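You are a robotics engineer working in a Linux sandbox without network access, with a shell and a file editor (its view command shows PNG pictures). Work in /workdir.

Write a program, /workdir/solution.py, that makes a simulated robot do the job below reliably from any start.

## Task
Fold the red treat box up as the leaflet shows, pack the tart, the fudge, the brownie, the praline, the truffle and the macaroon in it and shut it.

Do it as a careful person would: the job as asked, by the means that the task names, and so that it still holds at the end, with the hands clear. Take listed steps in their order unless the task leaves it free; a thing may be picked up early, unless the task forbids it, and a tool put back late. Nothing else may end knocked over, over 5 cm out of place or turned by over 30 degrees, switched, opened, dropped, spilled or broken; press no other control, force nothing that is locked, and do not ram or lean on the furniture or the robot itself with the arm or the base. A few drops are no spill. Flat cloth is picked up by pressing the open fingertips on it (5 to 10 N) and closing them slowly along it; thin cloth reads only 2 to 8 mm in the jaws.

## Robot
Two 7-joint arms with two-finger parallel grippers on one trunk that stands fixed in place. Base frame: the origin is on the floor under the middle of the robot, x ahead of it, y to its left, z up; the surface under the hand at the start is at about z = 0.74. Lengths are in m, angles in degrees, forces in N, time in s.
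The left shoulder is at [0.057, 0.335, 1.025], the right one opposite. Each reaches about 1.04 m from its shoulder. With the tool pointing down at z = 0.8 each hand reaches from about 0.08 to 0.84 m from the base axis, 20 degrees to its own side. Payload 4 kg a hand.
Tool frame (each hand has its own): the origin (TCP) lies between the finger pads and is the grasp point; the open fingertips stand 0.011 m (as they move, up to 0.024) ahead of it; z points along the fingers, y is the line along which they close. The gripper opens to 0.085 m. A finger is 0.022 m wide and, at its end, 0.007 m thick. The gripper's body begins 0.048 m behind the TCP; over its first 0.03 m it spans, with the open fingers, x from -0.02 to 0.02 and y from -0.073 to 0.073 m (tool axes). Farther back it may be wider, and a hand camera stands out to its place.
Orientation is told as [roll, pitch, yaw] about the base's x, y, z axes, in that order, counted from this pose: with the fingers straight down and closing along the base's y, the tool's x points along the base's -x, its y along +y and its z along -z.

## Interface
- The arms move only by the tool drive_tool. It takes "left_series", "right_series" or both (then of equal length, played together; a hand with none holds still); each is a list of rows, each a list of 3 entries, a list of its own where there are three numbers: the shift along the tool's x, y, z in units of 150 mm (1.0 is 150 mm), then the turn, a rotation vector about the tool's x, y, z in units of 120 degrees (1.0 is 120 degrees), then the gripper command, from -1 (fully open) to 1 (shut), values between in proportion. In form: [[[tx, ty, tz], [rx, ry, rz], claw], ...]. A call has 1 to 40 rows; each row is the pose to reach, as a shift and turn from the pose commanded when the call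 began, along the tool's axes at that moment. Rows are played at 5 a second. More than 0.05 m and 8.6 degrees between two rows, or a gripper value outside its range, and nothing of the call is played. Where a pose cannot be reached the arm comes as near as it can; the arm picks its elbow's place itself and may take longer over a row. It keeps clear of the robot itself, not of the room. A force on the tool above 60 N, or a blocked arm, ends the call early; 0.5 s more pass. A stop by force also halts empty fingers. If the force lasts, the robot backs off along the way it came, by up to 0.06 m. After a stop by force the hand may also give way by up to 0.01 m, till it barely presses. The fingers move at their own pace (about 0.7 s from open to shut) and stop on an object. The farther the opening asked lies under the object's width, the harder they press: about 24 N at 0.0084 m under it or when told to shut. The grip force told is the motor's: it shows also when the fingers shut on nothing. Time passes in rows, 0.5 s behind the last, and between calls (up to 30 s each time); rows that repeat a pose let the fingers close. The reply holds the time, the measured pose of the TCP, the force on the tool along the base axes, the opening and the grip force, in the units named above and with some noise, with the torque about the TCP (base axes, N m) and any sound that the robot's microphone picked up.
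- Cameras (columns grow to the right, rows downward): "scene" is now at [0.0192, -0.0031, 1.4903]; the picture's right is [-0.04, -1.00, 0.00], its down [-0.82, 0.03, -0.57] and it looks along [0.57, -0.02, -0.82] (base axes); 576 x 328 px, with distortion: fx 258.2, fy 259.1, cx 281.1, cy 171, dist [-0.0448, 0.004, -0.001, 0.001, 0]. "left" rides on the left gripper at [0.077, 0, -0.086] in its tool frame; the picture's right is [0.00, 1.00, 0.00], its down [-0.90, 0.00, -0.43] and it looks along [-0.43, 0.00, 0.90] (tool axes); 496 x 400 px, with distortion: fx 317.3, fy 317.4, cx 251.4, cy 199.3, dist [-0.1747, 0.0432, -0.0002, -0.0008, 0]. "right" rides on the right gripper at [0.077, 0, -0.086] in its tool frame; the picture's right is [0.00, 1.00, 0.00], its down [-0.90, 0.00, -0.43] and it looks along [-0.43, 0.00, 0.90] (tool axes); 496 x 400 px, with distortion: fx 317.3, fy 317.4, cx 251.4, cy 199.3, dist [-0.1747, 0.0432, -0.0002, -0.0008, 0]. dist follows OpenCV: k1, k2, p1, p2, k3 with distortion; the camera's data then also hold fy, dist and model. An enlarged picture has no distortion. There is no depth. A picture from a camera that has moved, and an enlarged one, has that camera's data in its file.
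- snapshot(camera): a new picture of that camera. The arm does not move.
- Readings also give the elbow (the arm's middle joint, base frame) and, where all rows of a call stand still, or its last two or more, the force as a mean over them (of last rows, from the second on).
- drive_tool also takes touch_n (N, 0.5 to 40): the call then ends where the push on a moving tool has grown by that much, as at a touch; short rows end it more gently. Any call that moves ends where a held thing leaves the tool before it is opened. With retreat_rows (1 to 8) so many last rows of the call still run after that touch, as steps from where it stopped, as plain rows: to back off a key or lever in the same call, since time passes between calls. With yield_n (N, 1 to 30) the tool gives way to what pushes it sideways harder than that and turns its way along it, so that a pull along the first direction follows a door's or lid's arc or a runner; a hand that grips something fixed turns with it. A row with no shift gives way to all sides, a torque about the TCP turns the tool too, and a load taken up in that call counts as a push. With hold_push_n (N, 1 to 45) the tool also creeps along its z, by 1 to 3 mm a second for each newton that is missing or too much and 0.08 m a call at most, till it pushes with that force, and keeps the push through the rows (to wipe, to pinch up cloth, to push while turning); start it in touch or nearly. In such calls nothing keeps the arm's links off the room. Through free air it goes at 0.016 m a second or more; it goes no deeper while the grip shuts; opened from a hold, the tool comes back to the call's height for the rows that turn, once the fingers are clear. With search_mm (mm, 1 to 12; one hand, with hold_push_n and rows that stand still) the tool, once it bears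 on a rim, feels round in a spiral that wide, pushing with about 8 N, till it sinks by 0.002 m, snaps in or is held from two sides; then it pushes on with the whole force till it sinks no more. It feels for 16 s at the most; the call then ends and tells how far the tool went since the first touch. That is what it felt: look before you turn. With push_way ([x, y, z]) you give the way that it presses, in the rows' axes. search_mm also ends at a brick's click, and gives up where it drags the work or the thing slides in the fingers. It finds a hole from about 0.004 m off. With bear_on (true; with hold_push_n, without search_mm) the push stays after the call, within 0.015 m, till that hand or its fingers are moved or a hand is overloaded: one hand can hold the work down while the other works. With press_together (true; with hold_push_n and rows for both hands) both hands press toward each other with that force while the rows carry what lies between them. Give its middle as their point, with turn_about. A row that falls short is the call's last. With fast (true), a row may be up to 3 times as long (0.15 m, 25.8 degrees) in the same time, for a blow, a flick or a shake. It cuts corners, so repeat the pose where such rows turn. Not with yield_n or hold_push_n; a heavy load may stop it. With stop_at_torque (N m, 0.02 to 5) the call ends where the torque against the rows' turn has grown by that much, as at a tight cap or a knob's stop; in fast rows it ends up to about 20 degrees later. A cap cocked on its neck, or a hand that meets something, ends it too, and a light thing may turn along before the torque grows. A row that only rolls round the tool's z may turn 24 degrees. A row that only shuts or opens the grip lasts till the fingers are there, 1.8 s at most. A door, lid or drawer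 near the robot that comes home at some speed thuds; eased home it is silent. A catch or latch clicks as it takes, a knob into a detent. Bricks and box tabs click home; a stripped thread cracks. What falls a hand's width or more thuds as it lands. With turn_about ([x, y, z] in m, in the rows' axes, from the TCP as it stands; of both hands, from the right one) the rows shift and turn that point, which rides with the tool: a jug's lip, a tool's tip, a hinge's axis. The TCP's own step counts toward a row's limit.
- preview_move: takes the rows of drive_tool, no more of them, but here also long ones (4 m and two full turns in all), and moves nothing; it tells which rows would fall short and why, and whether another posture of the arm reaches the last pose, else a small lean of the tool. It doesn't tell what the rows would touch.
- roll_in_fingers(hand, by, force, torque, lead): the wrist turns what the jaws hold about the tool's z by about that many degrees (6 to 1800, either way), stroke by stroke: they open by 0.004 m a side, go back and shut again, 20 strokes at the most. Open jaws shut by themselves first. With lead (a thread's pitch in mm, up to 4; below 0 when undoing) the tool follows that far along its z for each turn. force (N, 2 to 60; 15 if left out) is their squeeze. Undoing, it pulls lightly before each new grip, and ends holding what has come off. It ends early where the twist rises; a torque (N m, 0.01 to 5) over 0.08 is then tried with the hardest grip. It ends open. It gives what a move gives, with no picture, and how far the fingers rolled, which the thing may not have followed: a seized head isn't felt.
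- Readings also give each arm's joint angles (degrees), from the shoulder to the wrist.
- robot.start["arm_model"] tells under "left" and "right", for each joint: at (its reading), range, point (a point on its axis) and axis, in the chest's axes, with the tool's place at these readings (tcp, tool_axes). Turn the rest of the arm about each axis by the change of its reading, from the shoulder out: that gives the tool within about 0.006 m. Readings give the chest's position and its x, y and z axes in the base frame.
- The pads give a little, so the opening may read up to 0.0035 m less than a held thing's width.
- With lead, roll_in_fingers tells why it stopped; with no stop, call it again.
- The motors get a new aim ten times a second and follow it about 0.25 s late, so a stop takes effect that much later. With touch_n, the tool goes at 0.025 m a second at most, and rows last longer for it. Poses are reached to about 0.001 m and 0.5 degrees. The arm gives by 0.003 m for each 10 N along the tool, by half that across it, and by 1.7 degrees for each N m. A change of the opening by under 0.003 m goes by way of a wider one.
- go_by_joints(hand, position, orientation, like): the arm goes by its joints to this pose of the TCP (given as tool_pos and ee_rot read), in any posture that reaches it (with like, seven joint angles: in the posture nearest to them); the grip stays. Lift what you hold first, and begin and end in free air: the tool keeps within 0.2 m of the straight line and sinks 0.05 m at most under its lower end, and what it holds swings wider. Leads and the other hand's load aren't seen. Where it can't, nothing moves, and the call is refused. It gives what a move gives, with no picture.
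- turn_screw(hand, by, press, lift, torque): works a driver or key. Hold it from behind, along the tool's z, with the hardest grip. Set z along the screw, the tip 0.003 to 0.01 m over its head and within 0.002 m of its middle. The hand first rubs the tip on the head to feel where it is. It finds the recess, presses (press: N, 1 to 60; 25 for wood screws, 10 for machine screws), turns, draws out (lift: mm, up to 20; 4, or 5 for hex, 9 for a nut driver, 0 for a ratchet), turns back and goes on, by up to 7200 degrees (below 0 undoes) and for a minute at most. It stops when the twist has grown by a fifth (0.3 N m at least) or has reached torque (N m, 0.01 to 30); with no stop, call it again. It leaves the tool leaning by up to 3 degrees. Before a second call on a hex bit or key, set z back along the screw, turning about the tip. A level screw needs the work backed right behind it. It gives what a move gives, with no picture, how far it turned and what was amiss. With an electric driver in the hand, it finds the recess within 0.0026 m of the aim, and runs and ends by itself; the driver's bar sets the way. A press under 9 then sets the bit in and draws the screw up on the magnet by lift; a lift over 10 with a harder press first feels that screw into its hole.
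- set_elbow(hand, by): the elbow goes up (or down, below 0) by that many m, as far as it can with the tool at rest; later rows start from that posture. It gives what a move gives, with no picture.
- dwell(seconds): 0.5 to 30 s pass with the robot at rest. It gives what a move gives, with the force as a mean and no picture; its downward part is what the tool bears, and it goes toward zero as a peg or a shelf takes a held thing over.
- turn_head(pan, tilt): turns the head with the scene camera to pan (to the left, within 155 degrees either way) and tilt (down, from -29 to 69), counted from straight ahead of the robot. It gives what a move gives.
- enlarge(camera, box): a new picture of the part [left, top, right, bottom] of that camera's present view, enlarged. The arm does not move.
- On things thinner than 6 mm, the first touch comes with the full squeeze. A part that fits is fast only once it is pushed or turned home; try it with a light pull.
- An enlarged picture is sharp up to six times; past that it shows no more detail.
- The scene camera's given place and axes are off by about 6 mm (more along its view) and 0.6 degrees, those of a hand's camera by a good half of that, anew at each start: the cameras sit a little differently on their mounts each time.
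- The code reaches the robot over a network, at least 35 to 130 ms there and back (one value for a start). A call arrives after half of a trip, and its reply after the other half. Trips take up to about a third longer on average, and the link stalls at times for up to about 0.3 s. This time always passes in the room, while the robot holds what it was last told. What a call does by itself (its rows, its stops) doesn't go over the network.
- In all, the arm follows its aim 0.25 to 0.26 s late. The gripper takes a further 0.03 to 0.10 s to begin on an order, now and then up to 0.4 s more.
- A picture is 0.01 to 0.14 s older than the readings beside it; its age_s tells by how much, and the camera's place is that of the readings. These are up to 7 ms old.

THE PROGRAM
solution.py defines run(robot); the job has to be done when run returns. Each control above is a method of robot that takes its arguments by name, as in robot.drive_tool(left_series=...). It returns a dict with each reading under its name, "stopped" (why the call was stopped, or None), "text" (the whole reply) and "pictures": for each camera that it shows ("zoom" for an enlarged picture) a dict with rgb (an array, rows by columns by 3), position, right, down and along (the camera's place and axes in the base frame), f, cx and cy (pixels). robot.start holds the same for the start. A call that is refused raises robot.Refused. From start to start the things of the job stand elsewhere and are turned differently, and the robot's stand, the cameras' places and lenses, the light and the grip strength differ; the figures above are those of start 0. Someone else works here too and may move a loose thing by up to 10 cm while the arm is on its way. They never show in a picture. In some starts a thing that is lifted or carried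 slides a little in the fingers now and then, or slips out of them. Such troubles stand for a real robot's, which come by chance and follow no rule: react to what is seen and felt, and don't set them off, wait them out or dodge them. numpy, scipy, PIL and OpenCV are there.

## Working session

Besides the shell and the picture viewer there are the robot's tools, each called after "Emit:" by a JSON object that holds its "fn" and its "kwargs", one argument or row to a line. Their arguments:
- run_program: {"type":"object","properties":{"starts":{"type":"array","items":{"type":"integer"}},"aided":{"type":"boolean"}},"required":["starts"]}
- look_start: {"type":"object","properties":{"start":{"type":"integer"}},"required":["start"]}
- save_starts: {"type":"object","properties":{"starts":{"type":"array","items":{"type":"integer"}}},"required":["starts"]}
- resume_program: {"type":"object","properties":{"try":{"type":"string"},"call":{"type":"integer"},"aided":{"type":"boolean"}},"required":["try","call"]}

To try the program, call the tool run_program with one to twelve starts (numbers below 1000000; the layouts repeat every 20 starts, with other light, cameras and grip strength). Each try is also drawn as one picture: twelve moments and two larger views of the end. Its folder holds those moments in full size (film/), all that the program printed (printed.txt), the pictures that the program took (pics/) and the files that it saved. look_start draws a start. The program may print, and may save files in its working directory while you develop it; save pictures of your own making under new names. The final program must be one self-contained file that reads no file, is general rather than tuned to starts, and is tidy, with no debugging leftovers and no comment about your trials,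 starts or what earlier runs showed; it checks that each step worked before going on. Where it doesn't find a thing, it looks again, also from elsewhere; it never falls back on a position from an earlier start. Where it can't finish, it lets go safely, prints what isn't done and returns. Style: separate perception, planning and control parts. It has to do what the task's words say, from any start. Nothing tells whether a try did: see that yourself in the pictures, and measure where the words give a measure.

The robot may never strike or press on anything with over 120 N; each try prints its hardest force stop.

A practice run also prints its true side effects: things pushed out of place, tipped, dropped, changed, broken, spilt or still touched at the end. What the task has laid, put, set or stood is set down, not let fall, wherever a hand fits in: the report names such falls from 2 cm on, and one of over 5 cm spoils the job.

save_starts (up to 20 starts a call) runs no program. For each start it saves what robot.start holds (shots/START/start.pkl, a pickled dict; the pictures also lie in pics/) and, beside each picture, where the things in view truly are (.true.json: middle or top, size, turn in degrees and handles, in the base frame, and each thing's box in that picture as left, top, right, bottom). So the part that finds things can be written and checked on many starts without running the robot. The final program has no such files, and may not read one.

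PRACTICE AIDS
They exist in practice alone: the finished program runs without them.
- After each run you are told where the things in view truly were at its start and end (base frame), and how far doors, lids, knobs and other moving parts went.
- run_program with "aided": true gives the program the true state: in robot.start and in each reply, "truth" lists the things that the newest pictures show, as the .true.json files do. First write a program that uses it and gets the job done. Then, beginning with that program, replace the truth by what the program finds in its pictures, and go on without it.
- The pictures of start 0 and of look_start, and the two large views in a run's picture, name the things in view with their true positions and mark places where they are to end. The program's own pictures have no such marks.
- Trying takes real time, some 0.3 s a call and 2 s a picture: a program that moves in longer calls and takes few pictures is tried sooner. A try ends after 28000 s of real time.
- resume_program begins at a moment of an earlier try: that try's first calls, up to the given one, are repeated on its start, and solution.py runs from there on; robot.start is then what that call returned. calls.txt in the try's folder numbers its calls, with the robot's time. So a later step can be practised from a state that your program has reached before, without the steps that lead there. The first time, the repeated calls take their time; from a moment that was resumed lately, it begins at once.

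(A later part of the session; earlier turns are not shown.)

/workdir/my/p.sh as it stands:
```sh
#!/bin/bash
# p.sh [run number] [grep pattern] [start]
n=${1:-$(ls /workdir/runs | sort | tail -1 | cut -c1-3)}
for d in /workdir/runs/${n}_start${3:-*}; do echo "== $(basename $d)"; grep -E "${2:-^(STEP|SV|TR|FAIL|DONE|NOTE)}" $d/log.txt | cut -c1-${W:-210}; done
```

```bash
cd /workdir; cat src/d_planning.py; cat src/dev.py
```

```text
# ======================================================================================
# Planning (box axes, unless a Frame or Pose is returned)
# ======================================================================================

LID = LID_FOLD - FLAP_FOLD
BEST_PLACE = vec(0.47, -0.17)
WRISTS_APART = 0.2


def lean_in_reach(hand, frame, points, lean=(0, 0), ease=(1.0, 1.0), others=()):
    """The lean nearest to the wished one at which a hand reaches these points and keeps off the other hand's poses.

    ease weighs a change along x and y.
    """
    extra = np.stack(np.meshgrid(*[np.arange(-30.0, 31.0)] * 2), axis=-1).reshape(-1, 2)
    tilts = np.radians(extra + lean)
    size = np.linalg.norm(tilts, axis=1, keepdims=True)
    ups = frame.way(np.hstack([tilts * np.sinc(size / np.pi), np.cos(size)]))
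    wrists = frame.point(np.atleast_2d(points))[:, None] + ups * (WRIST_TO_TCP + tip_reach(0))
    spans = np.linalg.norm(wrists - SHOULDER[hand], axis=-1)
    misses = np.abs(spans - np.clip(spans, *WRIST_RANGE)).max(axis=0)
    for other in others:
        misses += np.maximum(WRISTS_APART - np.linalg.norm(wrists - other.wrist, axis=-1), 0).max(axis=0) / 5
    return extra[np.argmin(misses * 5000 + np.linalg.norm(extra / ease, axis=1))] + lean


def bearable(hand, pose):
    """How hard an arm can bear down at a pose; stretched out, it gives too much."""
    return float(np.interp(norm((pose.tip - SHOULDER[hand])[:2]), [0.6, 0.79, 0.87, 0.93], [32, 27, 20, 17]))


def tip_droop(lean):
    """How much lower than its middle a leaning fingertip's corner is."""
    return HALF_FINGER * sind(abs(lean[0])) + 0.0075 * sind(abs(lean[1]))


def choose_work_place(table, frame):
    """Where the blank lies on the table, in reach of both hands and with room for them; None if it lies well."""
    needs = [(*point[:2], 0.012) for panel in PANELS.values() for point in panel.rim[::12]]
    needs += [(-0.163, 0.03, 0.010), (0.0, 0.232, 0.024), (0.18, 0.15, 0.005)]
    needs = np.array(needs + [(0.215, y, 0.008) for y in np.linspace(-0.28, 0.06, 6)])

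    def costs(places, yaw):
        spots = places[:, None] + needs[:, :2] @ turn(UP, yaw)[:2, :2].T
        crowding = np.maximum(needs[:, 2] - table.room(spots), 0).max(axis=1)
        return (crowding / 0.003) ** 2 + np.sum(((places - BEST_PLACE) / 0.05) ** 2, axis=1) + (wrap(yaw) / 3) ** 2

    places = np.stack(np.meshgrid(np.arange(0.36, 0.63, 0.005), np.arange(-0.42, -0.04, 0.01)), axis=-1).reshape(-1, 2)
    options = {yaw: costs(places, yaw) for yaw in (-6, -3, 0, 3, 6)}
    yaw = min(options, key=lambda yaw: options[yaw].min())
    if costs(frame.origin[None, :2], frame.yaw)[0] < options[yaw].min() + 2.0:
        return None
    return Frame([*places[options[yaw].argmin()], frame.origin[2]], yaw)


def drag_path(frame, goal):
    """Places that take the blank back from the treats and to the goal, and a little past it for the fingers' slip."""
    drawn_back = Frame(frame.point([0, min(0.0, frame.local(goal.origin)[1]) / 2, 0]), frame.yaw)
    past = Frame(goal.origin, frame.yaw + 1.2 * wrap(goal.yaw - frame.yaw))
    return [frame, drawn_back] + [drawn_back.towards(past, share) for share in np.linspace(0, 1, 7)[1:]]


def slide_forward(table, frame):
    """The shift that brings the lid within the left hand's reach and leaves room to take the treats."""
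    wished = max(0.0, np.interp(frame.origin[0], [0.39, 0.50], [-0.20, -0.06]) - frame.origin[1])
    shifts = np.stack(np.meshgrid(np.arange(-0.02, 0.031, 0.005), np.arange(0, wished + 0.001, 0.005), [0.0]), axis=-1).reshape(-1, 3)
    costs = ((wished - shifts[:, 1]) / 0.025) ** 2 + (shifts[:, 0] / 0.012) ** 2
    tray = [(x, y, 0) for x in np.linspace(-HALF_WIDTH, HALF_WIDTH, 9) for y in np.linspace(-0.03, HALF_DEPTH, 6)]
    for spots, room in ((tray, 0.048), ([(-0.15, -0.24, 0), (0.205, -0.24, 0)], 0.008)):
        costs += (np.maximum(room - table.room(frame.point(shifts[:, None] + spots)), 0).max(axis=1) / 0.005) ** 2
    return frame.way(shifts[costs.argmin()])


class Flap:
    """A panel whose parent lies flat, and the fingertip's places when folding it up."""

    def __init__(self, name, along):
        panel = PANELS[name]
        self.out, self.length = panel.out, panel.length
        self.fold = self.out * (panel.corners[0] @ self.out) + np.abs(np.cross(self.out, UP)) * along
        self.yaw = 180 if abs(self.out[0]) > 0.5 else 90

    def beside(self, gap, height):
        return self.fold + self.out * (self.length + HALF_FINGER + gap) + UP * height

    def behind(self, angle):
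        """Against the panel's outer face, near its free edge, when it stands at that angle."""
        if angle < 90:
            out, up = self.length * cosd(angle), max(0.001, self.length * sind(angle) - 0.013)
        else:
            out, up = (self.length - 0.013) * vec(cosd(angle), sind(angle))
        return (self.fold + self.out * (out + HALF_FINGER + CARD / 2 * sind(angle))
                + UP * (up + CARD / 2 * (1 - min(0, cosd(angle)))))

    def lean(self, frame, points, wish=(0, 0)):
        return lean_in_reach("right", frame, points, wish, ease=1 - 0.8 * np.abs(self.out[:2]))

    def creasing(self, frame, angle):
        """The right hand's way under the raised panel and over with it."""
        points = [self.beside(0.008, 0.014), self.beside(0.004, 0.003)] + [self.behind(a) for a in np.linspace(15, angle, 10)]
        way, lean = [], vec(0, 0)
        for point in points:
            lean = self.lean(frame, [point], 0.7 * lean) if way[1:] else self.lean(frame, points[:2])
            way.append(frame.pose(point + UP * tip_droop(lean) / 2, self.yaw, lean))
        return way


def behind_ear(frame, hand, sx, sy, angle, lean):
    """The fingertip low on the outer face of an ear that is turned in by that angle."""
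    normal = vec(sx * cosd(angle), sy * sind(angle), 0)
    spot = vec(sx * (HALF_WIDTH + 0.001 - 0.042 * sind(angle)), sy * (EAR_FOLD + 0.042 * cosd(angle)),
               0.008 + 0.006 * sind(max(angle, 0)))
    spot += normal * (CARD / 2 + HALF_FINGER * abs(cosd(angle)) + 0.0075 * abs(sind(angle)))
    return frame.pose(spot, lean=lean_in_reach(hand, frame, spot, lean + 10 * normal[:2], 1 - 0.7 * np.abs(normal[:2])))


def lean_along_front(frame):
    """How far the left hand has to lean along the front wall to reach its foot."""
    return lean_in_reach("left", frame, [0, 0.085, 0.01], ease=(1.0, 0.01))[0]


def astride_front(frame, inner, outer, height, lean=0):
    """The jaws astride the front wall, their tips at these distances from the box's middle, the inner one so high."""
    along, opening = lean_along_front(frame), max(0.0, outer - inner) / cosd(lean)
    height += HALF_FINGER * sind(abs(along)) / 2 - opening / 2 * sind(lean)
    return frame.pose([0, (inner + outer) / 2, height], lean=(along, lean), opening=opening)


def holding_flap(frame, rise, opening, depth=0.025):
    """The jaws astride the lid's flap, the back wall and the lid being raised as one by that angle."""
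    end = vec(0, -HALF_DEPTH, CARD / 2) + (WALL + LID) * vec(0, -cosd(rise), sind(rise))
    spot = end + (PANELS["flap"].length - depth) * vec(0, -cosd(rise + 82), sind(rise + 82))
    return frame.pose(spot, lean=(0, rise * 0.85 - 8), opening=opening)


LID_LEAN = 35


def behind_lid(frame, height):
    """The leaning finger clear of the open lid's end."""
    return frame.pose([0, -0.39, height], 90, (0, -LID_LEAN))


def under_lid_end(frame, rise):
    """The leaning finger under the lid's end, the back wall and the lid being raised as one."""
    end = vec(0, -HALF_DEPTH, CARD / 2) + (WALL + LID) * vec(0, -cosd(rise), sind(rise))
    spot = end + 0.025 * vec(0, sind(LID_LEAN), -cosd(LID_LEAN)) - 0.0125 * vec(0, cosd(LID_LEAN), sind(LID_LEAN))
    return frame.pose(spot, 90, (0, -LID_LEAN))


def on_lid(frame, swing, radius):
    """The fingertip on the lid's outer face, so far from its fold; swing is 90 upright and 180 shut."""
    rise = min(swing, 90)
    fold = vec(0, -HALF_DEPTH - WALL * cosd(rise), CARD / 2 + WALL * sind(rise))
    gap = CARD / 2 + HALF_FINGER * abs(sind(swing + LID_LEAN))
    spot = fold + radius * vec(0, -cosd(swing), sind(swing)) - gap * vec(0, sind(swing), cosd(swing))
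    return frame.pose(spot, 90, (0, -LID_LEAN))


FINGER = [(0.0, 0.0075, 0.011), (0.007, 0.013, 0.0135), (0.022, 0.014, 0.0135), (0.036, 0.022, 0.0195),
          (0.044, 0.027, 0.0195), (0.051, 0.0315, 0.0195), (0.07, 0.0315, 0.0195)]  # up from its tip, thickness, half width
PITCHES = (0, 5, -5, 10, -10, 15, 20, 25, 30)
TAKING_PLAY, LEAVING_PLAY = 0.014, 0.006  # by which the jaws stand wider than a treat
CARRY_LOW, CARRY_HIGH = 0.04, 0.076


def clearance(points, frame, others):
    """How far points are from the walls of the open box, from its lid and from other treats."""
    x, y, z = np.moveaxis(frame.local(points), -1, 0)
    walls = np.abs(np.maximum(np.abs(x) - HALF_WIDTH, np.abs(y + 0.002) - 0.092)) - CARD
    gaps = [np.maximum(walls, z - WALL - CARD), np.maximum(np.abs(x) - HALF_WIDTH, y + 0.115)]
    return np.min(gaps + [TREATS[name].distance(place, points) for name, place in others.items()], axis=0)


def gripping(place, pitch, opening):
    """The jaws round a treat, closing along y of its place, the wrist leaning back by the pitch."""
    return place.pose([0, 0, 0.003 + tip_droop((pitch, 0))], lean=(-pitch, 0), opening=opening)


def hand_fit(origins, yaw, pitch, opening, frame, others):
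    """For the left hand gripping at each of these places: its clearance, and a cost for being out of reach."""
    pose = gripping(Frame(np.zeros(3), yaw), pitch, opening)
    outside = [pose.behind(up, x * half, side * (opening / 2 + thick))
               for up, thick, half in FINGER for x in (-1, 0, 1) for side in (-1, 1)]
    spans = np.linalg.norm(origins[:, None] + pose.wrist + np.outer([0, CARRY_HIGH], UP) - SHOULDER["left"], axis=-1)
    misses = np.abs(spans - np.clip(spans, *WRIST_RANGE)).max(axis=1)
    return clearance(origins[:, None] + outside, frame, others).min(axis=1), (misses / 0.004) ** 2


def choose_grasp(treat, place, pitch, frame, table, others):
    """The cost and the heading of the best way to take a treat at this pitch, and the hand's clearance there."""
    options = []
    for yaw in np.arange(-120, 111, 10) if treat.is_round else wrap(place.yaw + np.arange(0, 360, 90)):
        across = abs(wrap(yaw - place.yaw, 180)) < 45 or treat.size[0] - treat.width < 0.004
        if across and -120 <= yaw <= 110:
            grasp = Frame(place.origin, yaw)
            gap, cost = hand_fit(place.origin[None], yaw, pitch, treat.width + TAKING_PLAY, frame, others)
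            camera_out = max(0.0, -table.support(grasp.point([[0.1, 0, 0]]))[0])
            cost = cost[0] + (max(0.0, 0.012 - gap[0]) / 0.003) ** 2 + (yaw / 70) ** 2 + min(camera_out / 0.02, 2)
            options.append((cost, grasp, gap[0]))
    return min(options, key=lambda option: option[0])


def choose_slot(treat, pitch, frame, others):
    """The cost and the place of the best room for a treat in the box, as near to its own slot as can be."""
    shifts = np.stack(np.meshgrid(*[np.arange(-0.12, 0.121, 0.004)] * 2, [0.0]), axis=-1).reshape(-1, 3)
    shifts = shifts[np.abs(treat.slot + shifts)[:, :2].max(axis=1) < 0.081 - treat.size[0] / 2]
    origins, options = frame.point(treat.slot + shifts), []
    for turned in (0, -90, 90):
        yaw = frame.yaw + turned
        gap, cost = hand_fit(origins, yaw, pitch, treat.width + LEAVING_PLAY, frame, others)
        body = np.vstack([treat.outline, (treat.outline + np.roll(treat.outline, 1, axis=0)) / 2, np.zeros(3)])
        gap = np.minimum(gap, clearance(origins[:, None] + Frame(UP * 0.001, yaw).point(body), frame, others).min(axis=1))
        cost += (np.maximum(0.002 - gap, 0) / 0.001) ** 2 + np.linalg.norm(shifts, axis=1) / 0.004 + abs(turned) / 20
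        options.append((cost.min(), Frame(origins[cost.argmin()], yaw)))
    return min(options, key=lambda option: option[0])


class Transfer:
    """How a treat is taken and where it is put. The hand keeps its pitch, so that the treat stays level."""

    def __init__(self, treat, place, frame, table, others):
        options = []
        for pitch in PITCHES:
            taking, grasp, gap = choose_grasp(treat, place, pitch, frame, table, others)
            putting, slot = choose_slot(treat, pitch, frame, others)
            options.append((taking + putting + abs(pitch) / 8, pitch, grasp, gap, slot))
        _, self.pitch, self.grasp, self.gap, self.slot = min(options, key=lambda option: option[0])

    def carrying(self, frame, start, opening):
        """The way from a place to over the slot: low over the table, higher over the walls."""
        way = []
        for share in np.linspace(0, 1, 2 + int(norm(self.slot.origin - start.origin) / 0.025)):
            place = Frame(start.origin + (self.slot.origin - start.origin) * share, start.yaw + (self.slot.yaw - start.yaw) * share)
            height = np.interp(np.abs(frame.local(place.origin)[:2]).max() - HALF_DEPTH, [0.075, 0.11], [CARRY_HIGH, CARRY_LOW])
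            way.append(gripping(Frame([*place.origin[:2], frame.origin[2] + height - 0.003], place.yaw), self.pitch, opening))
        return way


def lies_clear(treat, place, frame):
    """Whether a treat lies in the box and out of the way of the lid's wings and flap."""
    x, y, _ = frame.local(place.point(treat.outline)).T
    return np.abs(x).max() < 0.085 and y.min() > -0.095 and y.max() < 0.082
# ---------------- dev only
import pickle, traceback, time as _time
_log = open('log.txt', 'w')
def log(*a):
    _log.write(' '.join(str(np.round(x,4).tolist() if isinstance(x,np.ndarray) else x) for x in a) + '\n'); _log.flush()
SH={'right side':'near side','left side':'far side','right front ear':'near front ear','left front ear':'far front ear','right back ear':'near back ear','left back ear':'far back ear','right lid wing':'near wing','left lid wing':'far wing','lid flap':'flap'}
def ab(n): return n if ' ' not in n else ''.join(w[0] for w in n.split()) + ('g' if 'wing' in n else '')
def T_of(r): return {SH.get(n,n):t for t in r.get('truth',[]) or [] for n in [t['name'].replace('red treat box ','').replace('red treat ','')]}
def fmt(v,k=1): return ','.join(f'{x*k:.0f}' for x in v)
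class Proxy:
    def __init__(s, robot, n=0): s.r, s.n, s.start, s.Refused, s.truth = robot, n, robot.start, robot.Refused, T_of(robot.start); s.fresh = dict(s.truth)
    def __getattr__(s, name):
        def f(**k):
            r = getattr(s.r, name)(**k); s.n += 1
            if name in ('snapshot', 'enlarge'): s.fresh.update(T_of(r))
            else: s.fresh = T_of(r)
            s.truth.update(T_of(r))
            return r
        return f
def install(J, P):
    H = J.hands; count = [0]
    def state(tag):
        f = J.frame; T = P.fresh
        hs = ' '.join(f"{h[0].upper()}({fmt(f.local(H.aim[h].tip),1000)})F({fmt(H.force(h)@f.axes)})" + (f"w{H.width(h)*1000:.1f}g{H.reply[h+'_grip_force']:.0f}" if H.width(h) > .002 else '') for h in SHOULDER)
        an = ' '.join(f"{ab(k)}={t['now']:.0f}" for k, t in sorted(T.items()) if 'now' in t and abs(t['now']) > 1)
        b = f"box({fmt(f.local(T['box']['centre'])[:2],1000)},{wrap(T['box']['yaw']-180-f.yaw):.0f})" if 'box' in T else ''
        extra = [l for l in H.reply['text'].split('\n') if l and not l.startswith(('time', 'left', 'right', 'chest', 'head'))]
        log(f"  {tag} #{P.n} t{H.reply['time']:.0f} {hs} | {an} {b}", *extra)
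    def wrapm(name):
        old = getattr(H, name)
        def f(*a, **k):
            import inspect
            tag = next((x.function for x in inspect.stack(0)[1:] if x.function not in ('move', 'f', 'w', 'fork', 'ease_off', '<listcomp>', '<dictcomp>')), '?')
            try: return old(*a, **k)
            finally: state(tag)
        setattr(H, name, f)
    for n in ('move', 'call', 'swing'): wrapm(n)
    old = J.eyes.survey; snaps = []
    for n in ('snap', 'zoom'):
        def mk(o):
            def w(*a, **k):
                v = o(*a, **k); snaps.append(v); return v
            return w
        setattr(J.eyes, n, mk(getattr(J.eyes, n)))
    def survey(box, search, hands=()):
        snaps.clear(); t = _time.process_time(); new = None
        try:
            new = old(box, search, hands); return new
        finally:
            count[0] += 1; T = P.fresh
            pk = lambda b: (b.frame.origin, b.frame.yaw, b.angles)
            pickle.dump(dict(views=[(v.camera, v.picture, v.arms, J.eyes.errors[v.camera]) for v in snaps], box=pk(box), new=new and pk(new), search=search, truth=T, wide=(J.eyes.wide.picture, J.eyes.errors['scene'])), open(f'sv{count[0]:02d}.pkl', 'wb'))
            if new:
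                f = new.frame
                an = ' '.join(f"{ab(k)}={a:.0f}" + (f"/{T[k]['now']:.0f}" if k in T and abs(T[k]['now'] - a) > 2 else '' if k in T else '?') for k, a in sorted(new.angles.items()) if abs(a) > 1 or k in search or abs(T.get(k, {}).get('now', 0)) > 2)
                b = f"err({fmt(f.local(T['box']['centre'])[:2],1000)},{wrap(T['box']['yaw']-180-f.yaw):.1f})" if 'box' in T else ''
                m = agreement(snaps, new, list(PANELS))
                log(f"SV{count[0]} #{P.n} moved({fmt(box.frame.local(f.origin)[:2],1000)},{f.yaw-box.frame.yaw:.1f}) {b} {an} ag {m.mean():.2f}/{len(m)} pics {len(snaps)} cpu {_time.process_time()-t:.1f}")
    J.eyes.survey = survey
    note = J.note_treats
    def note_treats(view, middle, reach, sought):
        before = dict(J.treats); t = _time.process_time(); ok = note(view, middle, reach, sought); T = P.fresh; count[0] += 1
        pk = lambda f: f and (f.origin, f.yaw)
        pickle.dump(dict(view=(view.camera, view.picture, view.arms, J.eyes.errors[view.camera]), box=(J.frame.origin, J.frame.yaw, J.box.angles), middle=middle, reach=reach, sought=sought, before={n: pk(p) for n, p in before.items()}, truth=dict(P.truth), top=J.table.top), open(f'tr{count[0]:02d}.pkl', 'wb'))
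        def one(n, p):
            if n not in P.truth: return n[:4] + '?'
            e = J.frame.local(p.origin) - J.frame.local(P.truth[n]['centre'])
            return f"{n[:4]}({fmt(e[:2],1000)}" + ('' if TREATS[n].is_round else f",{wrap(p.yaw - P.truth[n]['yaw'], 90):.0f}") + ')'
        log(f"TR{count[0]} #{P.n} {view.camera} {sought}={ok} err", ' '.join(one(n, p) for n, p in J.treats.items() if p is not before[n]), f"true({fmt(J.frame.local(P.truth[sought]['centre']),1000) if sought in P.truth else ''}) cpu {_time.process_time()-t:.1f}")
        return ok
    J.note_treats = note_treats
    pick = J.pick
    def pick_(treat, tr):
        log(f"NOTE pick pitch {tr.pitch} yaw {tr.grasp.yaw:.0f} gap {tr.gap*1000:.0f} at ({fmt(tr.grasp.origin[:2],1000)}) slot ({fmt(J.frame.local(tr.slot.origin)[:2],1000)},{tr.slot.yaw-J.frame.yaw:.0f})"); return pick(treat, tr)
    J.pick = pick_
    J.state = state
def dev_run(robot, steps, resume=None):
    P = Proxy(robot, resume['n'] if resume else 0); J = Job(P); install(J, P); H = J.hands
    where = lambda e: ' '.join([repr(e)[:120], ' <- '.join(f'{f.name}:{f.lineno}' for f in traceback.extract_tb(e.__traceback__)[::-1] if f.name not in ('f', 'move', 'w', 'logged', 'dev_run')), 'J', fmt(H.reply['left_joint angles']), fmt(H.reply['right_joint angles'])])
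    if resume:
        J.eyes.errors = {c: np.array(e) for c, e in resume['errors'].items()}
        J.box = Box(Frame(*resume['frame']), resume['angles']); J.eyes.snap('scene')
        H.clicks = 2 * (J.box.angles['inner wall'] > 80)
        for h, (ax, op) in resume.get('aim', {}).items(): H.aim[h] = Pose(H.measured(h, op).tip, np.array(ax), op)
        for n, p in resume.get('treats', {}).items(): J.treats[n] = p and Frame(*p)
        J.table = Table(J.eyes.wide, J.box)
        if 'table' in resume:
            import zlib, base64
            J.table.top, J.table.free = pickle.loads(zlib.decompress(base64.b64decode(resume['table'])))
    try:
        for s in steps + ['END']:
            r = H.reply
            log('STEP', s if isinstance(s, str) else s.__name__, '#%d' % P.n, 't%.0f' % r['time'], 'at', fmt(J.frame.origin, 1000), '%.1f' % J.frame.yaw, 'J', fmt(r['left_joint angles']), fmt(r['right_joint angles']))
            open('states.txt', 'a').write(repr(dict(step=s if isinstance(s, str) else s.__name__, n=P.n, errors={c: e.tolist() for c, e in J.eyes.errors.items()}, frame=(J.frame.origin.tolist(), J.frame.yaw), angles={k: float(a) for k, a in J.box.angles.items()}, aim={h: (H.aim[h].axes.tolist(), float(H.aim[h].opening)) for h in SHOULDER}, treats={n: p and (p.origin.tolist(), p.yaw) for n, p in J.treats.items()}, **(dict(table=__import__('base64').b64encode(__import__('zlib').compress(pickle.dumps((J.table.top, J.table.free))))) if J.table else {}))) + '\n')
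            if s == 'END': continue
            if not isinstance(s, str): s(J); continue
            def logged(job):
                try: getattr(Job, s)(job)
                except Failure as e:
                    log('FAIL try', where(e)); raise
            J.attempt(logged, next(f for _, m, f in STEPS if m.__name__ == s))
        log('DONE t%.0f' % H.reply['time'], 'at', fmt(J.frame.origin, 1000), '%.1f' % J.frame.yaw)
    except Exception as e:
        log('FAIL end', where(e))
```

```bash
cd /workdir; my/p.sh 050 '^(FAIL|NOTE|DONE)'; ls runs/050_start4
```

```text
== 050_start1
NOTE pick pitch 0 yaw 0 gap 19 at (578,-25) slot (-53,24,0)
NOTE pick pitch 15 yaw 87 gap 35 at (484,-31) slot (-53,-39,0)
NOTE pick pitch 10 yaw 42 gap 62 at (601,82) slot (0,27,0)
NOTE pick pitch 20 yaw 0 gap 148 at (524,279) slot (53,24,0)
NOTE pick pitch 30 yaw 0 gap 60 at (719,10) slot (53,-35,0)
NOTE pick pitch 25 yaw 0 gap 203 at (686,156) slot (0,-34,0)
NOTE red beyond 4576.0
FAIL try Failure('the lid does not stay shut') shut_lid:1655 J -14,7,-23,102,3,71,-9 -52,11,-19,98,4,72,32
FAIL try Failure('the right hand did not get where it was sent') get_behind_lid:1478 <- swing_lid_in:1624 <- shut_lid:1641 J 8,59,-35,77,5,35,-29 -46,60,-33,24,1,118,-55
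FAIL try Failure('the right hand did not get where it was sent') get_behind_lid:1478 <- swing_lid_in:1624 <- shut_lid:1641 J 6,61,-41,77,15,36,-36 -45,60,-32,23,0,118,-56
FAIL end Failure('the lid does not stay shut') shut_lid:1655 <- attempt:1177 <- attempt:1181 J -35,11,-49,101,8,72,-16 -81,17,-56,97,14,73,21
== 050_start10
NOTE pick pitch 0 yaw 0 gap 26 at (591,326) slot (-53,24,0)
NOTE pick pitch 0 yaw 45 gap 54 at (522,253) slot (-53,-35,0)
NOTE pick pitch 0 yaw 15 gap 22 at (602,47) slot (0,27,0)
NOTE pick pitch 0 yaw 0 gap 87 at (507,134) slot (53,24,0)
NOTE pick pitch 0 yaw 0 gap 43 at (709,220) slot (53,-35,0)
NOTE pick pitch 0 yaw 0 gap 99 at (633,142) slot (0,-34,0)
NOTE red beyond 5132.999999999999
FAIL try Failure('the lid does not stay shut') shut_lid:1655 J -51,19,-75,101,19,75,-28 -80,18,-57,97,15,74,20
FAIL try Failure("the lid's wings catch on the sides") swing_lid_in:1630 <- shut_lid:1641 J -15,61,-62,105,51,30,-65 -33,36,-40,109,-20,42,-77
FAIL try Failure("the lid's wings catch on the sides") swing_lid_in:1630 <- shut_lid:1641 J -17,64,-66,106,56,34,-68 -31,36,-38,109,-21,42,-77
FAIL end Failure('the lid does not stay shut') shut_lid:1655 <- attempt:1177 <- attempt:1181 J -51,37,-97,101,37,86,-50 -77,17,-53,96,14,74,22
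== 050_start11
FAIL try Failure('the flat box is not to be seen') find_blank:1198 J 14,6,8,103,-1,72,-6 -17,10,24,99,-4,72,42
FAIL try Failure('the flat box is not to be seen') find_blank:1198 J 16,6,10,102,-1,72,-6 -18,10,23,99,-4,72,42
FAIL try Failure('the flat box is not to be seen') find_blank:1198 J 16,6,10,102,-1,71,-5 -17,10,23,98,-4,72,42
FAIL end Failure('the flat box is not to be seen') find_blank:1198 <- attempt:1177 <- attempt:1181 J 15,6,10,103,-1,72,-5 -17,10,23,98,-4,72,42
== 050_start14
NOTE pick pitch 0 yaw 0 gap 13 at (553,89) slot (-53,24,0)
NOTE pick pitch 0 yaw 21 gap 13 at (326,269) slot (-53,-35,0)
NOTE pick pitch 0 yaw -9 gap 45 at (441,134) slot (0,27,0)
NOTE pick pitch 0 yaw -3 gap 50 at (440,133) slot (0,27,0)
NOTE pick pitch 0 yaw 0 gap 42 at (315,196) slot (53,24,0)
NOTE pick pitch 0 yaw 0 gap 149 at (564,168) slot (53,-35,0)
NOTE pick pitch -5 yaw 0 gap 57 at (353,69) slot (4,-34,0)
NOTE red beyond 4607.0
FAIL try Failure('the lid does not stay shut') shut_lid:1655 J -42,12,-58,101,11,72,-19 -70,14,-41,97,9,73,26
FAIL try Failure("the lid's wings catch on the sides") swing_lid_in:1630 <- shut_lid:1641 J -9,58,-59,111,62,23,-85 -31,32,-30,111,-27,47,-64
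FAIL try Failure("the lid's wings catch on the sides") swing_lid_in:1630 <- shut_lid:1641 J -11,60,-62,112,67,26,-89 -28,32,-28,111,-28,48,-63
FAIL end Failure('the lid does not stay shut') shut_lid:1655 <- attempt:1177 <- attempt:1181 J -31,46,-96,98,38,68,-69 -62,13,-32,96,7,73,29
== 050_start15
NOTE pick pitch 0 yaw 0 gap 50 at (311,116) slot (-53,24,0)
NOTE pick pitch 0 yaw 12 gap 29 at (426,-20) slot (-53,-35,0)
NOTE pick pitch 0 yaw -15 gap 83 at (333,255) slot (0,27,0)
NOTE pick pitch 0 yaw 0 gap 172 at (446,191) slot (53,24,0)
NOTE pick pitch 0 yaw 0 gap 25 at (655,101) slot (53,-35,0)
NOTE pick pitch 0 yaw 0 gap 150 at (643,2) slot (0,-34,0)
NOTE red beyond 0.0
DONE t604 at 380,-201,740 0.4
== 050_start16
NOTE pick pitch 0 yaw 0 gap 54 at (368,104) slot (-53,24,0)
NOTE pick pitch 0 yaw 60 gap 10 at (385,-59) slot (-57,-35,0)
NOTE pick pitch 0 yaw 12 gap 30 at (492,31) slot (0,27,0)
NOTE pick pitch 10 yaw 0 gap 34 at (527,201) slot (53,24,0)
NOTE pick pitch 20 yaw 0 gap 63 at (548,90) slot (53,-35,0)
NOTE pick pitch 15 yaw 0 gap 144 at (645,110) slot (0,-34,0)
NOTE red beyond 4706.0
FAIL try Failure('the lid does not stay shut') shut_lid:1655 J -18,7,-27,102,3,71,-10 -66,13,-36,97,8,73,28
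FAIL try Failure("the lid's wings catch on the sides") swing_lid_in:1630 <- shut_lid:1641 J 4,57,-42,89,16,28,-40 -29,40,-24,94,-23,58,-65
FAIL try Failure("the lid's wings catch on the sides") swing_lid_in:1630 <- shut_lid:1641 J 1,59,-47,89,26,29,-48 -28,40,-24,94,-23,58,-66
FAIL end Failure('the lid does not stay shut') shut_lid:1655 <- attempt:1177 <- attempt:1181 J -47,15,-67,101,15,73,-24 -66,13,-36,97,8,73,28
== 050_start18
NOTE pick pitch 10 yaw -20 gap 81 at (768,87) slot (-53,24,0)
NOTE pick pitch 0 yaw 63 gap 18 at (640,176) slot (-53,-35,0)
NOTE pick pitch 0 yaw 30 gap 78 at (631,271) slot (0,27,0)
NOTE pick pitch 0 yaw 0 gap 75 at (464,261) slot (53,24,0)
NOTE pick pitch 0 yaw 0 gap 38 at (568,155) slot (53,-35,0)
NOTE pick pitch 0 yaw 0 gap 17 at (488,104) slot (0,-34,0)
NOTE red beyond 4475.0
FAIL try Failure('the lid does not stay shut') shut_lid:1655 J -46,15,-65,101,14,73,-22 -56,11,-24,97,5,74,31
FAIL try Failure("the lid's wings catch on the sides") swing_lid_in:1630 <- shut_lid:1641 J -19,64,-60,94,38,38,-45 -8,39,-16,93,-32,52,-73
FAIL try Failure("the lid's wings catch on the sides") swing_lid_in:1630 <- shut_lid:1641 J -21,65,-63,94,43,39,-49 -11,39,-21,94,-29,50,-74
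FAIL end Failure('the lid does not stay shut') shut_lid:1655 <- attempt:1177 <- attempt:1181 J -53,29,-89,100,30,81,-41 -66,13,-36,98,8,73,28
== 050_start3
NOTE pick pitch 0 yaw 0 gap 51 at (510,317) slot (-53,24,0)
NOTE pick pitch 0 yaw 72 gap 54 at (438,185) slot (-53,-35,0)
NOTE pick pitch 0 yaw 39 gap 155 at (427,322) slot (0,27,0)
NOTE pick pitch 0 yaw 0 gap 29 at (623,181) slot (53,24,0)
NOTE pick pitch 5 yaw 0 gap 15 at (467,44) slot (53,-35,0)
NOTE pick pitch 0 yaw 0 gap 60 at (482,93) slot (0,-34,0)
NOTE red beyond 5105.0
FAIL try Failure('the lid does not stay shut') shut_lid:1655 J -41,13,-57,101,11,73,-18 -68,13,-39,97,8,73,27
FAIL try Failure("the lid's wings catch on the sides") swing_lid_in:1630 <- shut_lid:1641 J -11,61,-57,98,40,31,-53 -25,36,-28,102,-26,48,-71
FAIL try Failure("the lid's wings catch on the sides") swing_lid_in:1630 <- shut_lid:1641 J -14,64,-62,98,47,34,-58 -24,36,-27,102,-26,49,-72
FAIL end Failure('the lid does not stay shut') shut_lid:1655 <- attempt:1177 <- attempt:1181 J -53,32,-91,101,32,82,-44 -66,14,-37,96,8,73,28
== 050_start4
NOTE pick pitch 0 yaw 0 gap 19 at (502,115) slot (-53,24,0)
NOTE pick pitch 0 yaw -9 gap 94 at (468,204) slot (-53,-35,0)
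NOTE pick pitch 0 yaw -9 gap 27 at (610,123) slot (0,27,0)
NOTE pick pitch 0 yaw 0 gap 29 at (689,164) slot (53,24,0)
NOTE pick pitch 0 yaw 0 gap 275 at (541,361) slot (53,-35,0)
NOTE pick pitch 5 yaw 0 gap 57 at (715,50) slot (0,-34,0)
NOTE red beyond 4827.0
FAIL try Failure('the lid does not stay shut') shut_lid:1655 J -48,17,-69,101,16,74,-25 -53,11,-21,97,4,72,32
FAIL try Failure("the lid's wings catch on the sides") swing_lid_in:1630 <- shut_lid:1641 J -18,63,-58,94,34,37,-40 -8,36,-15,97,-35,50,-72
FAIL try Failure("the lid's wings catch on the sides") swing_lid_in:1630 <- shut_lid:1641 J -20,65,-63,94,42,40,-46 -11,37,-19,98,-33,47,-73
FAIL end Failure('the lid does not stay shut') shut_lid:1655 <- attempt:1177 <- attempt:1181 J -53,28,-88,101,29,80,-40 -61,12,-31,96,7,74,29
== 050_start5
NOTE pick pitch 0 yaw 0 gap 13 at (336,105) slot (-53,24,0)
NOTE pick pitch 0 yaw -9 gap 21 at (633,58) slot (-53,-35,0)
NOTE pick pitch 0 yaw -24 gap 16 at (450,74) slot (0,27,0)
NOTE pick pitch 0 yaw 0 gap 47 at (471,179) slot (53,24,0)
NOTE pick pitch 0 yaw 0 gap 119 at (371,171) slot (53,-35,0)
NOTE pick pitch 0 yaw 0 gap 163 at (560,214) slot (0,-34,0)
NOTE red beyond 4709.0
FAIL try Failure('the lid does not stay shut') shut_lid:1655 J -45,14,-63,101,13,73,-21 -77,16,-52,97,13,73,23
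FAIL try Failure("the lid's wings catch on the sides") swing_lid_in:1630 <- shut_lid:1641 J -14,60,-58,102,40,30,-51 -29,36,-36,108,-23,42,-76
FAIL try Failure("the lid's wings catch on the sides") swing_lid_in:1630 <- shut_lid:1641 J -16,63,-62,102,46,33,-56 -28,36,-36,108,-23,41,-77
FAIL end Failure('the lid does not stay shut') shut_lid:1655 <- attempt:1177 <- attempt:1181 J -34,40,-84,92,28,71,-49 -75,16,-50,96,13,74,22
== 050_start6
NOTE pick pitch 0 yaw 0 gap 18 at (416,243) slot (-53,24,0)
NOTE pick pitch 0 yaw 51 gap 131 at (507,312) slot (-49,-35,0)
NOTE pick pitch 0 yaw -15 gap 24 at (351,76) slot (0,27,0)
NOTE pick pitch 0 yaw 0 gap 62 at (416,156) slot (53,24,0)
NOTE pick pitch 0 yaw 0 gap 48 at (613,76) slot (53,-35,0)
NOTE pick pitch 0 yaw 0 gap 83 at (523,113) slot (0,-34,0)
NOTE red beyond 4739.0
FAIL try Failure('the lid does not stay shut') shut_lid:1655 J -43,12,-59,102,11,72,-19 -78,17,-54,96,14,74,21
FAIL try Failure("the lid's wings catch on the sides") swing_lid_in:1630 <- shut_lid:1641 J -9,55,-53,108,42,22,-61 -34,34,-38,111,-22,43,-72
FAIL try Failure("the lid's wings catch on the sides") swing_lid_in:1630 <- shut_lid:1641 J -12,58,-59,108,51,25,-69 -32,34,-37,111,-22,44,-72
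FAIL end Failure('the lid does not stay shut') shut_lid:1655 <- attempt:1177 <- attempt:1181 J -35,40,-89,96,30,68,-56 -74,15,-47,97,11,73,24
== 050_start8
FAIL try Failure('the back wall does not stay raised') raise_back:1473 J 13,57,-37,86,30,37,-57 -42,54,-13,78,-19,71,-47
NOTE pick pitch 0 yaw 10 gap 13 at (534,260) slot (-53,24,0)
NOTE pick pitch 0 yaw 66 gap 30 at (638,168) slot (-53,-35,0)
NOTE pick pitch 0 yaw 0 gap 106 at (496,184) slot (0,27,0)
NOTE pick pitch 5 yaw 0 gap 26 at (746,171) slot (53,24,0)
NOTE pick pitch 0 yaw 0 gap 27 at (656,66) slot (53,-35,0)
NOTE pick pitch 0 yaw 0 gap 192 at (715,275) slot (0,-34,0)
FAIL try Failure("the lid's wings catch on the sides") swing_lid_in:1630 <- shut_lid:1641 J -14,56,-50,100,26,27,-40 -15,37,-21,99,-31,49,-70
FAIL try Failure('the right hand did not get where it was sent') swing_lid_in:1625 <- shut_lid:1641 J -19,62,-61,101,46,33,-56 -13,36,-18,98,-32,51,-69
FAIL try Failure('the right hand did not get where it was sent') swing_lid_in:1625 <- shut_lid:1641 J -24,65,-66,102,51,36,-58 -10,36,-19,98,-32,50,-72
FAIL end Failure("the lid's wings catch on the sides") swing_lid_in:1630 <- shut_lid:1641 <- attempt:1177 <- attempt:1181 J -52,34,-94,100,35,84,-47 -62,12,-30,97,6,73,30
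calls.txt
film
film.png
log.txt
pics
printed.txt
solution.py
states.txt
sv01.pkl
sv02.pkl
sv03.pkl
sv04.pkl
sv05.pkl
sv06.pkl
sv07.pkl
sv08.pkl
sv09.pkl
sv10.pkl
sv11.pkl
sv12.pkl
sv13.pkl
sv14.pkl
sv15.pkl
sv16.pkl
sv17.pkl
sv18.pkl
sv19.pkl
sv20.pkl
sv21.pkl
sv22.pkl
sv23.pkl
sv24.pkl
sv25.pkl
sv26.pkl
sv27.pkl
sv29.pkl
sv31.pkl
sv33.pkl
sv35.pkl
sv37.pkl
sv39.pkl
sv41.pkl
sv43.pkl
sv45.pkl
sv47.pkl
sv49.pkl
sv51.pkl
sv53.pkl
sv60.pkl
sv61.pkl
sv62.pkl
sv63.pkl
sv64.pkl
sv65.pkl
tr28.pkl
tr30.pkl
tr32.pkl
tr34.pkl
tr36.pkl
tr38.pkl
tr40.pkl
tr42.pkl
tr44.pkl
tr46.pkl
tr48.pkl
tr50.pkl
tr52.pkl
tr54.pkl
tr55.pkl
tr56.pkl
tr57.pkl
tr58.pkl
tr59.pkl
```

```bash
cd /workdir; for s in 4 15; do echo == $s; sed -n '/STEP shut_lid/,/FAIL try\|DONE/p' runs/050_start$s/log.txt | cut -c1-230; done; echo == 047/12;  sed -n '/STEP shut_lid/,/FAIL try\|DONE/p' runs/047_start12/log.txt | cut -c1-230
```

```text
== 4
STEP shut_lid #312 t489 at 537,-63,740 -1.5 J 24,54,-38,58,30,77,-56 -39,52,-9,81,-24,69,-46
SV60 #313 moved(0,0,0.0) err(0,1,-0.5) bw=30? fbe=84? ffe=90 fs=90 fwg=90? flap=79 fw=91 iw=98 lid=1? nbe=86 nfe=92? ns=90 nwg=90? wt=82 ag 0.89/300 pics 1 cpu 1.3
  swing_lid_in #314 t492 L(1,106,39)F(0,0,-0) R(-1,-392,62)F(1,0,-0) | ffe=90 fs=89 flap=78 fw=90 iw=98 ns=90 wt=81 box(0,1,-0)
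  get_behind_lid #315 t493 L(1,106,39)F(0,-0,0) R(0,-389,60)F(-1,-0,-0) | ffe=90 fs=89 flap=78 fw=90 iw=98 ns=90 wt=81 box(0,1,-0)
  swing_lid_in #316 t496 L(1,106,39)F(1,-0,0) R(-3,-67,138)F(-1,-1,1) | ffe=90 fwg=91 flap=78 fw=90 iw=98 lid=22 nwg=90 wt=81 box(0,2,-0)
  swing_lid_in #317 t500 L(1,106,39)F(-0,1,1) R(4,-51,80)F(-0,-1,3) | bw=90 fbe=90 ffe=90 flap=78 fw=90 iw=98 lid=65 wt=81 box(0,2,1)
  swing_lid_in #318 t501 L(-1,85,65)F(1,0,-0) R(4,-52,81)F(-1,-1,6) | bw=90 fbe=90 ffe=90 flap=99 fw=90 iw=98 lid=63 wt=81 box(0,2,1)
  swing_lid_in #319 t503 L(-1,85,65)F(0,1,-1) R(3,-50,73)F(2,-3,10) | bw=90 fbe=90 ffe=90 flap=116 fw=90 iw=98 lid=74 wt=81 box(0,2,1)
  swing_lid_in #320 t504 L(0,160,82)F(-0,1,-0) R(-0,-47,69)F(1,-1,2) | bw=90 fbe=90 flap=96 fw=90 iw=98 lid=82 nbe=90 wt=81 box(0,2,1)
  swing_lid_in #321 t505 L(1,160,82)F(-1,1,-0) R(-0,-47,67)F(0,-1,2) | bw=90 fbe=90 flap=95 fw=90 iw=98 lid=84 nbe=90 wt=81 box(0,2,1)
  press #322 t506 L(1,160,82)F(0,0,-0) R(1,-47,68)F(-1,0,1) | bw=90 fbe=90 flap=95 fw=90 iw=98 lid=84 nbe=90 wt=81 box(0,2,1)
  swing_lid_in #323 t507 L(1,160,82)F(1,-0,0) R(1,-48,97)F(0,-0,0) | bw=83 fbe=89 fwg=91 fw=90 iw=98 lid=61 nwg=90 wt=81 box(0,2,1)
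  shut_lid #324 t509 L(0,160,82)F(-0,-0,1) R(1,51,96)F(-7,-9,35) | ffe=90 fwg=91 flap=82 fw=89 iw=98 lid=76 nwg=90 wt=81 box(1,4,-0)
  shut_lid #325 t511 L(1,160,82)F(-1,0,1) R(1,51,94)F(1,-0,1) | ffe=90 fwg=91 flap=79 fw=90 iw=98 lid=77 nwg=90 wt=81 box(1,4,-0)
  shut_lid #326 t516 L(1,160,82)F(-1,1,-0) R(-0,52,92)F(-1,1,1) | ffe=90 fwg=91 flap=76 fw=90 iw=98 lid=78 nwg=90 wt=81 box(1,4,-0)
  let_go #327 t516 L(1,160,82)F(-0,-0,0) R(-2,52,92)F(2,-0,-0) | ffe=90 fwg=91 flap=75 fw=90 iw=98 lid=79 nwg=90 wt=81 box(1,4,-0)
  shut_lid #328 t520 L(-145,347,270)F(1,1,0) R(-162,-492,269)F(0,0,-1) | ffe=90 flap=75 fw=90 iw=98 lid=46 ns=90 nwg=90 wt=81 box(1,4,-0)
  shut_lid #329 t524 L(-145,347,270)F(0,0,-0) R(-162,-491,269)F(0,1,0) | ffe=90 flap=75 fw=90 iw=98 lid=46 ns=90 nwg=90 wt=81 box(1,4,-0)
SV61 #330 moved(1,1,-0.1) err(0,2,-0.4) bw=97? fbe=89? ffe=90 fs=90? fwg=90? flap=90/75 fw=89 iw=99 lid=89/46 nbe=90? nfe=92? ns=90 nwg=90 wt=83 ag 0.75/169 pics 1 cpu 0.4
NOTE red beyond 4827.0
FAIL try Failure('the lid does not stay shut') shut_lid:1655 J -48,17,-69,101,16,74,-25 -53,11,-21,97,4,72,32
== 15
STEP shut_lid #355 t568 at 379,-202,740 0.5 J 51,51,-18,57,15,74,-68 -51,51,7,82,-24,79,-22
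SV62 #356 moved(0,0,0.0) err(-1,2,-0.5) bw=30? fbe=84 ffe=90 fs=90 fwg=89? flap=80/78 fw=90 iw=98 lid=0? nbe=86? nfe=89? ns=88 nwg=90? wt=82 ag 0.89/302 pics 1 cpu 1.3
  swing_lid_in #357 t572 L(0,106,41)F(1,1,1) R(1,-390,59)F(-0,0,-1) | ffe=90 fs=89 flap=78 fw=90 iw=99 nfe=90 ns=89 wt=80 box(-1,1,-1) stops so far: 1
  get_behind_lid #358 t572 L(0,106,41)F(0,1,1) R(0,-390,61)F(-1,0,-0) | ffe=90 fs=89 flap=78 fw=90 iw=99 nfe=90 ns=89 wt=80 box(-1,1,-1) stops so far: 1
  swing_lid_in #359 t576 L(0,106,41)F(-0,1,0) R(1,-66,139)F(0,-1,0) | ffe=90 fwg=90 flap=78 fw=90 iw=99 lid=24 nfe=90 wt=80 box(-1,1,-1) stops so far: 1
  swing_lid_in #360 t579 L(0,106,41)F(-0,0,-0) R(-2,-52,79)F(-1,0,2) | bw=90 ffe=90 flap=78 fw=90 iw=99 lid=66 nfe=90 wt=80 box(-1,1,-1) stops so far: 1
  swing_lid_in #361 t581 L(-0,86,66)F(1,-0,-1) R(-2,-53,80)F(-1,-0,8) | bw=90 ffe=90 flap=99 fw=90 iw=99 lid=64 nfe=90 wt=80 box(-1,1,-1) stops so far: 1
  swing_lid_in #362 t582 L(-0,86,65)F(0,3,-2) R(-0,-50,72)F(-5,-6,14) | bw=90 ffe=90 flap=117 fw=90 iw=99 lid=76 nfe=90 wt=80 box(-1,2,-1) stops so far: 1
  swing_lid_in #363 t584 L(-0,159,80)F(0,-0,-0) R(0,-48,68)F(-1,-2,4) | bw=90 fbe=90 flap=95 fw=90 iw=99 lid=83 nbe=90 wt=80 box(-0,2,-1) stops so far: 1
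  swing_lid_in #364 t585 L(-0,159,79)F(1,0,-0) R(0,-47,67)F(-1,-2,2) | bw=90 fbe=90 flap=94 fw=90 iw=99 lid=85 nbe=90 wt=80 box(-0,2,-1) stops so far: 1
  press #365 t587 L(-0,159,79)F(0,-0,0) R(0,-48,68)F(-0,1,1) | bw=90 fbe=90 flap=94 fw=90 iw=99 lid=85 nbe=90 wt=80 box(-0,2,-1) stops so far: 1
  swing_lid_in #366 t588 L(-0,159,79)F(-1,0,0) R(-2,-47,97)F(0,-0,-0) | bw=90 fbe=90 flap=94 fw=90 iw=99 lid=85 nbe=90 wt=80 box(-0,2,-1) stops so far: 1
  shut_lid #367 t590 L(-0,159,79)F(-0,-0,1) R(-0,50,74)F(0,0,1) | ffe=90 fwg=90 flap=94 fw=90 iw=99 lid=86 nwg=90 wt=80 box(-0,2,-1) stops so far: 1
  shut_lid #368 t592 L(-0,159,79)F(0,-1,1) R(0,49,59)F(0,1,2) | ffe=90 fwg=90 flap=89 fw=90 iw=99 lid=92 nfe=90 wt=80 box(-0,2,-1) stops so far: 1
  shut_lid #369 t596 L(-0,159,79)F(-0,-0,-0) R(0,49,59)F(0,-0,-0) | ffe=90 fwg=90 flap=89 fw=90 iw=99 lid=92 nfe=90 wt=80 box(-0,2,-1) stops so far: 1
  let_go #370 t597 L(-0,159,79)F(0,-1,0) R(-0,49,91)F(0,1,1) | ffe=90 fwg=90 flap=88 fw=90 iw=99 lid=91 nfe=90 wt=80 box(-0,2,-1) stops so far: 1
  shut_lid #371 t601 L(22,491,271)F(1,-1,0) R(-23,-347,268)F(1,1,0) | bw=88 fbe=90 fwg=90 lid=91 nbe=90 ns=90 nwg=90 box(-0,2,-1) stops so far: 1
  shut_lid #372 t604 L(22,491,271)F(0,1,0) R(-23,-346,268)F(0,1,0) | bw=88 fbe=90 fwg=90 lid=91 nbe=90 ns=90 nwg=90 box(-0,2,-1) stops so far: 1
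SV63 #373 moved(0,0,-0.1) err(-1,1,-0.4) bw=90/88 fbe=90 ffe=90? fs=91? fwg=90 flap=90? fw=90? iw=98? lid=90 nbe=90 nfe=89? ns=89 nwg=90 wt=82? ag 0.97/181 pics 1 cpu 0.3
NOTE red beyond 0.0
STEP END #374 t604 at 380,-201,740 0.4 J -31,8,-43,102,6,72,-13 -37,10,-1,98,-0,72,37
DONE t604 at 380,-201,740 0.4
== 047/12
STEP shut_lid #333 t553 at 520,-64,740 -0.4 J 24,53,-40,60,32,77,-59 -38,52,-7,82,-25,69,-43
SV51 #334 moved(0,-0,0.1) err(-1,0,0.3) bw=31? fbe=83 ffe=90 fs=89 fwg=84? flap=75 fw=90 iw=101 lid=0? nbe=84? nfe=91? ns=89 nwg=85? wt=84/80 ag 0.91/310 pics 1 cpu 0.5
  shut_lid #335 t556 L(1,108,43)F(0,-1,0) R(3,-389,58)F(-1,1,-1) | ffe=90 fs=89 flap=74 fw=90 iw=99 ns=89 wt=80 box(-1,0,0)
  shut_lid #336 t559 L(0,108,43)F(-0,1,-0) R(-1,-66,138)F(2,-2,-0) | ffe=90 fwg=84 flap=74 fw=90 iw=99 lid=24 nwg=85 wt=80 box(-1,1,0)
  shut_lid #337 t562 L(0,108,43)F(1,1,0) R(1,-52,82)F(0,-0,4) | bw=90 fbe=90 ffe=90 flap=74 fw=90 iw=99 lid=62 wt=80 box(-1,1,0)
  shut_lid #338 t564 L(1,86,64)F(0,2,-0) R(1,-52,82)F(1,-1,4) | bw=90 fbe=90 ffe=90 flap=95 fw=90 iw=99 lid=62 wt=80 box(-1,1,0)
  shut_lid #339 t565 L(1,86,64)F(0,2,-1) R(1,-49,73)F(-1,-4,11) | bw=90 fbe=90 ffe=90 flap=118 fw=90 iw=99 lid=75 wt=80 box(-1,1,0)
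  shut_lid #340 t566 L(-2,158,79)F(-1,-0,0) R(1,-48,70)F(2,-2,5) | bw=90 fbe=90 flap=96 fw=90 iw=99 lid=80 nbe=90 wt=80 box(-1,1,0)
  shut_lid #341 t568 L(-1,158,79)F(0,0,-0) R(-1,-47,68)F(1,-1,6) | bw=90 fbe=90 flap=95 fw=90 iw=99 lid=83 nbe=90 wt=80 box(-2,2,-1)
  press #342 t569 L(-1,158,79)F(-0,0,1) R(-0,-47,68)F(0,0,2) | bw=90 fbe=90 flap=95 fw=90 iw=99 lid=83 nbe=90 wt=80 box(-2,2,-1)
  shut_lid #343 t571 L(-1,158,79)F(1,0,-1) R(-1,54,75)F(-0,0,1) | ffe=90 fwg=88 flap=94 fw=90 iw=99 lid=85 nwg=88 wt=80 box(-2,2,-1)
  shut_lid #344 t573 L(-1,158,79)F(1,-1,1) R(-2,55,59)F(-0,-0,3) | ffe=90 fwg=88 flap=89 fw=90 iw=99 lid=92 nwg=88 wt=80 box(-2,2,-1)
  shut_lid #345 t578 L(-1,158,79)F(-1,0,0) R(-2,55,59)F(-1,1,3) | ffe=90 fwg=88 flap=89 fw=90 iw=99 lid=92 nwg=88 wt=80 box(-2,2,-1)
  let_go #346 t579 L(-1,158,79)F(-0,-1,0) R(-2,53,88)F(-0,-1,-0) | ffe=90 fwg=88 flap=89 fw=90 iw=99 lid=92 nwg=88 wt=80 box(-2,2,-1)
  shut_lid #347 t583 L(-119,355,272)F(-0,-1,0) R(-156,-488,268)F(0,-0,0) | ffe=90 flap=89 fw=90 iw=99 lid=92 ns=90 nwg=88 wt=80 box(-2,2,-1)
SV52 #348 moved(-2,2,-0.3) err(0,1,-0.4) bw=91? fbe=90? ffe=90 fs=90? ft=90? fwg=90? flap=90 floor=90? fw=90 iw=90/99 lid=91 nbe=90? nfe=90? ns=90 nt=90? nwg=90 wt=90/80 ag 0.93/172 pics 1 cpu 0.4
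NOTE red beyond 0.0
STEP END #349 t583 at 519,-63,740 -0.6 J -50,19,-73,100,19,75,-27 -47,11,-13,97,2,72,34
DONE t583 at 519,-63,740 -0.6
```

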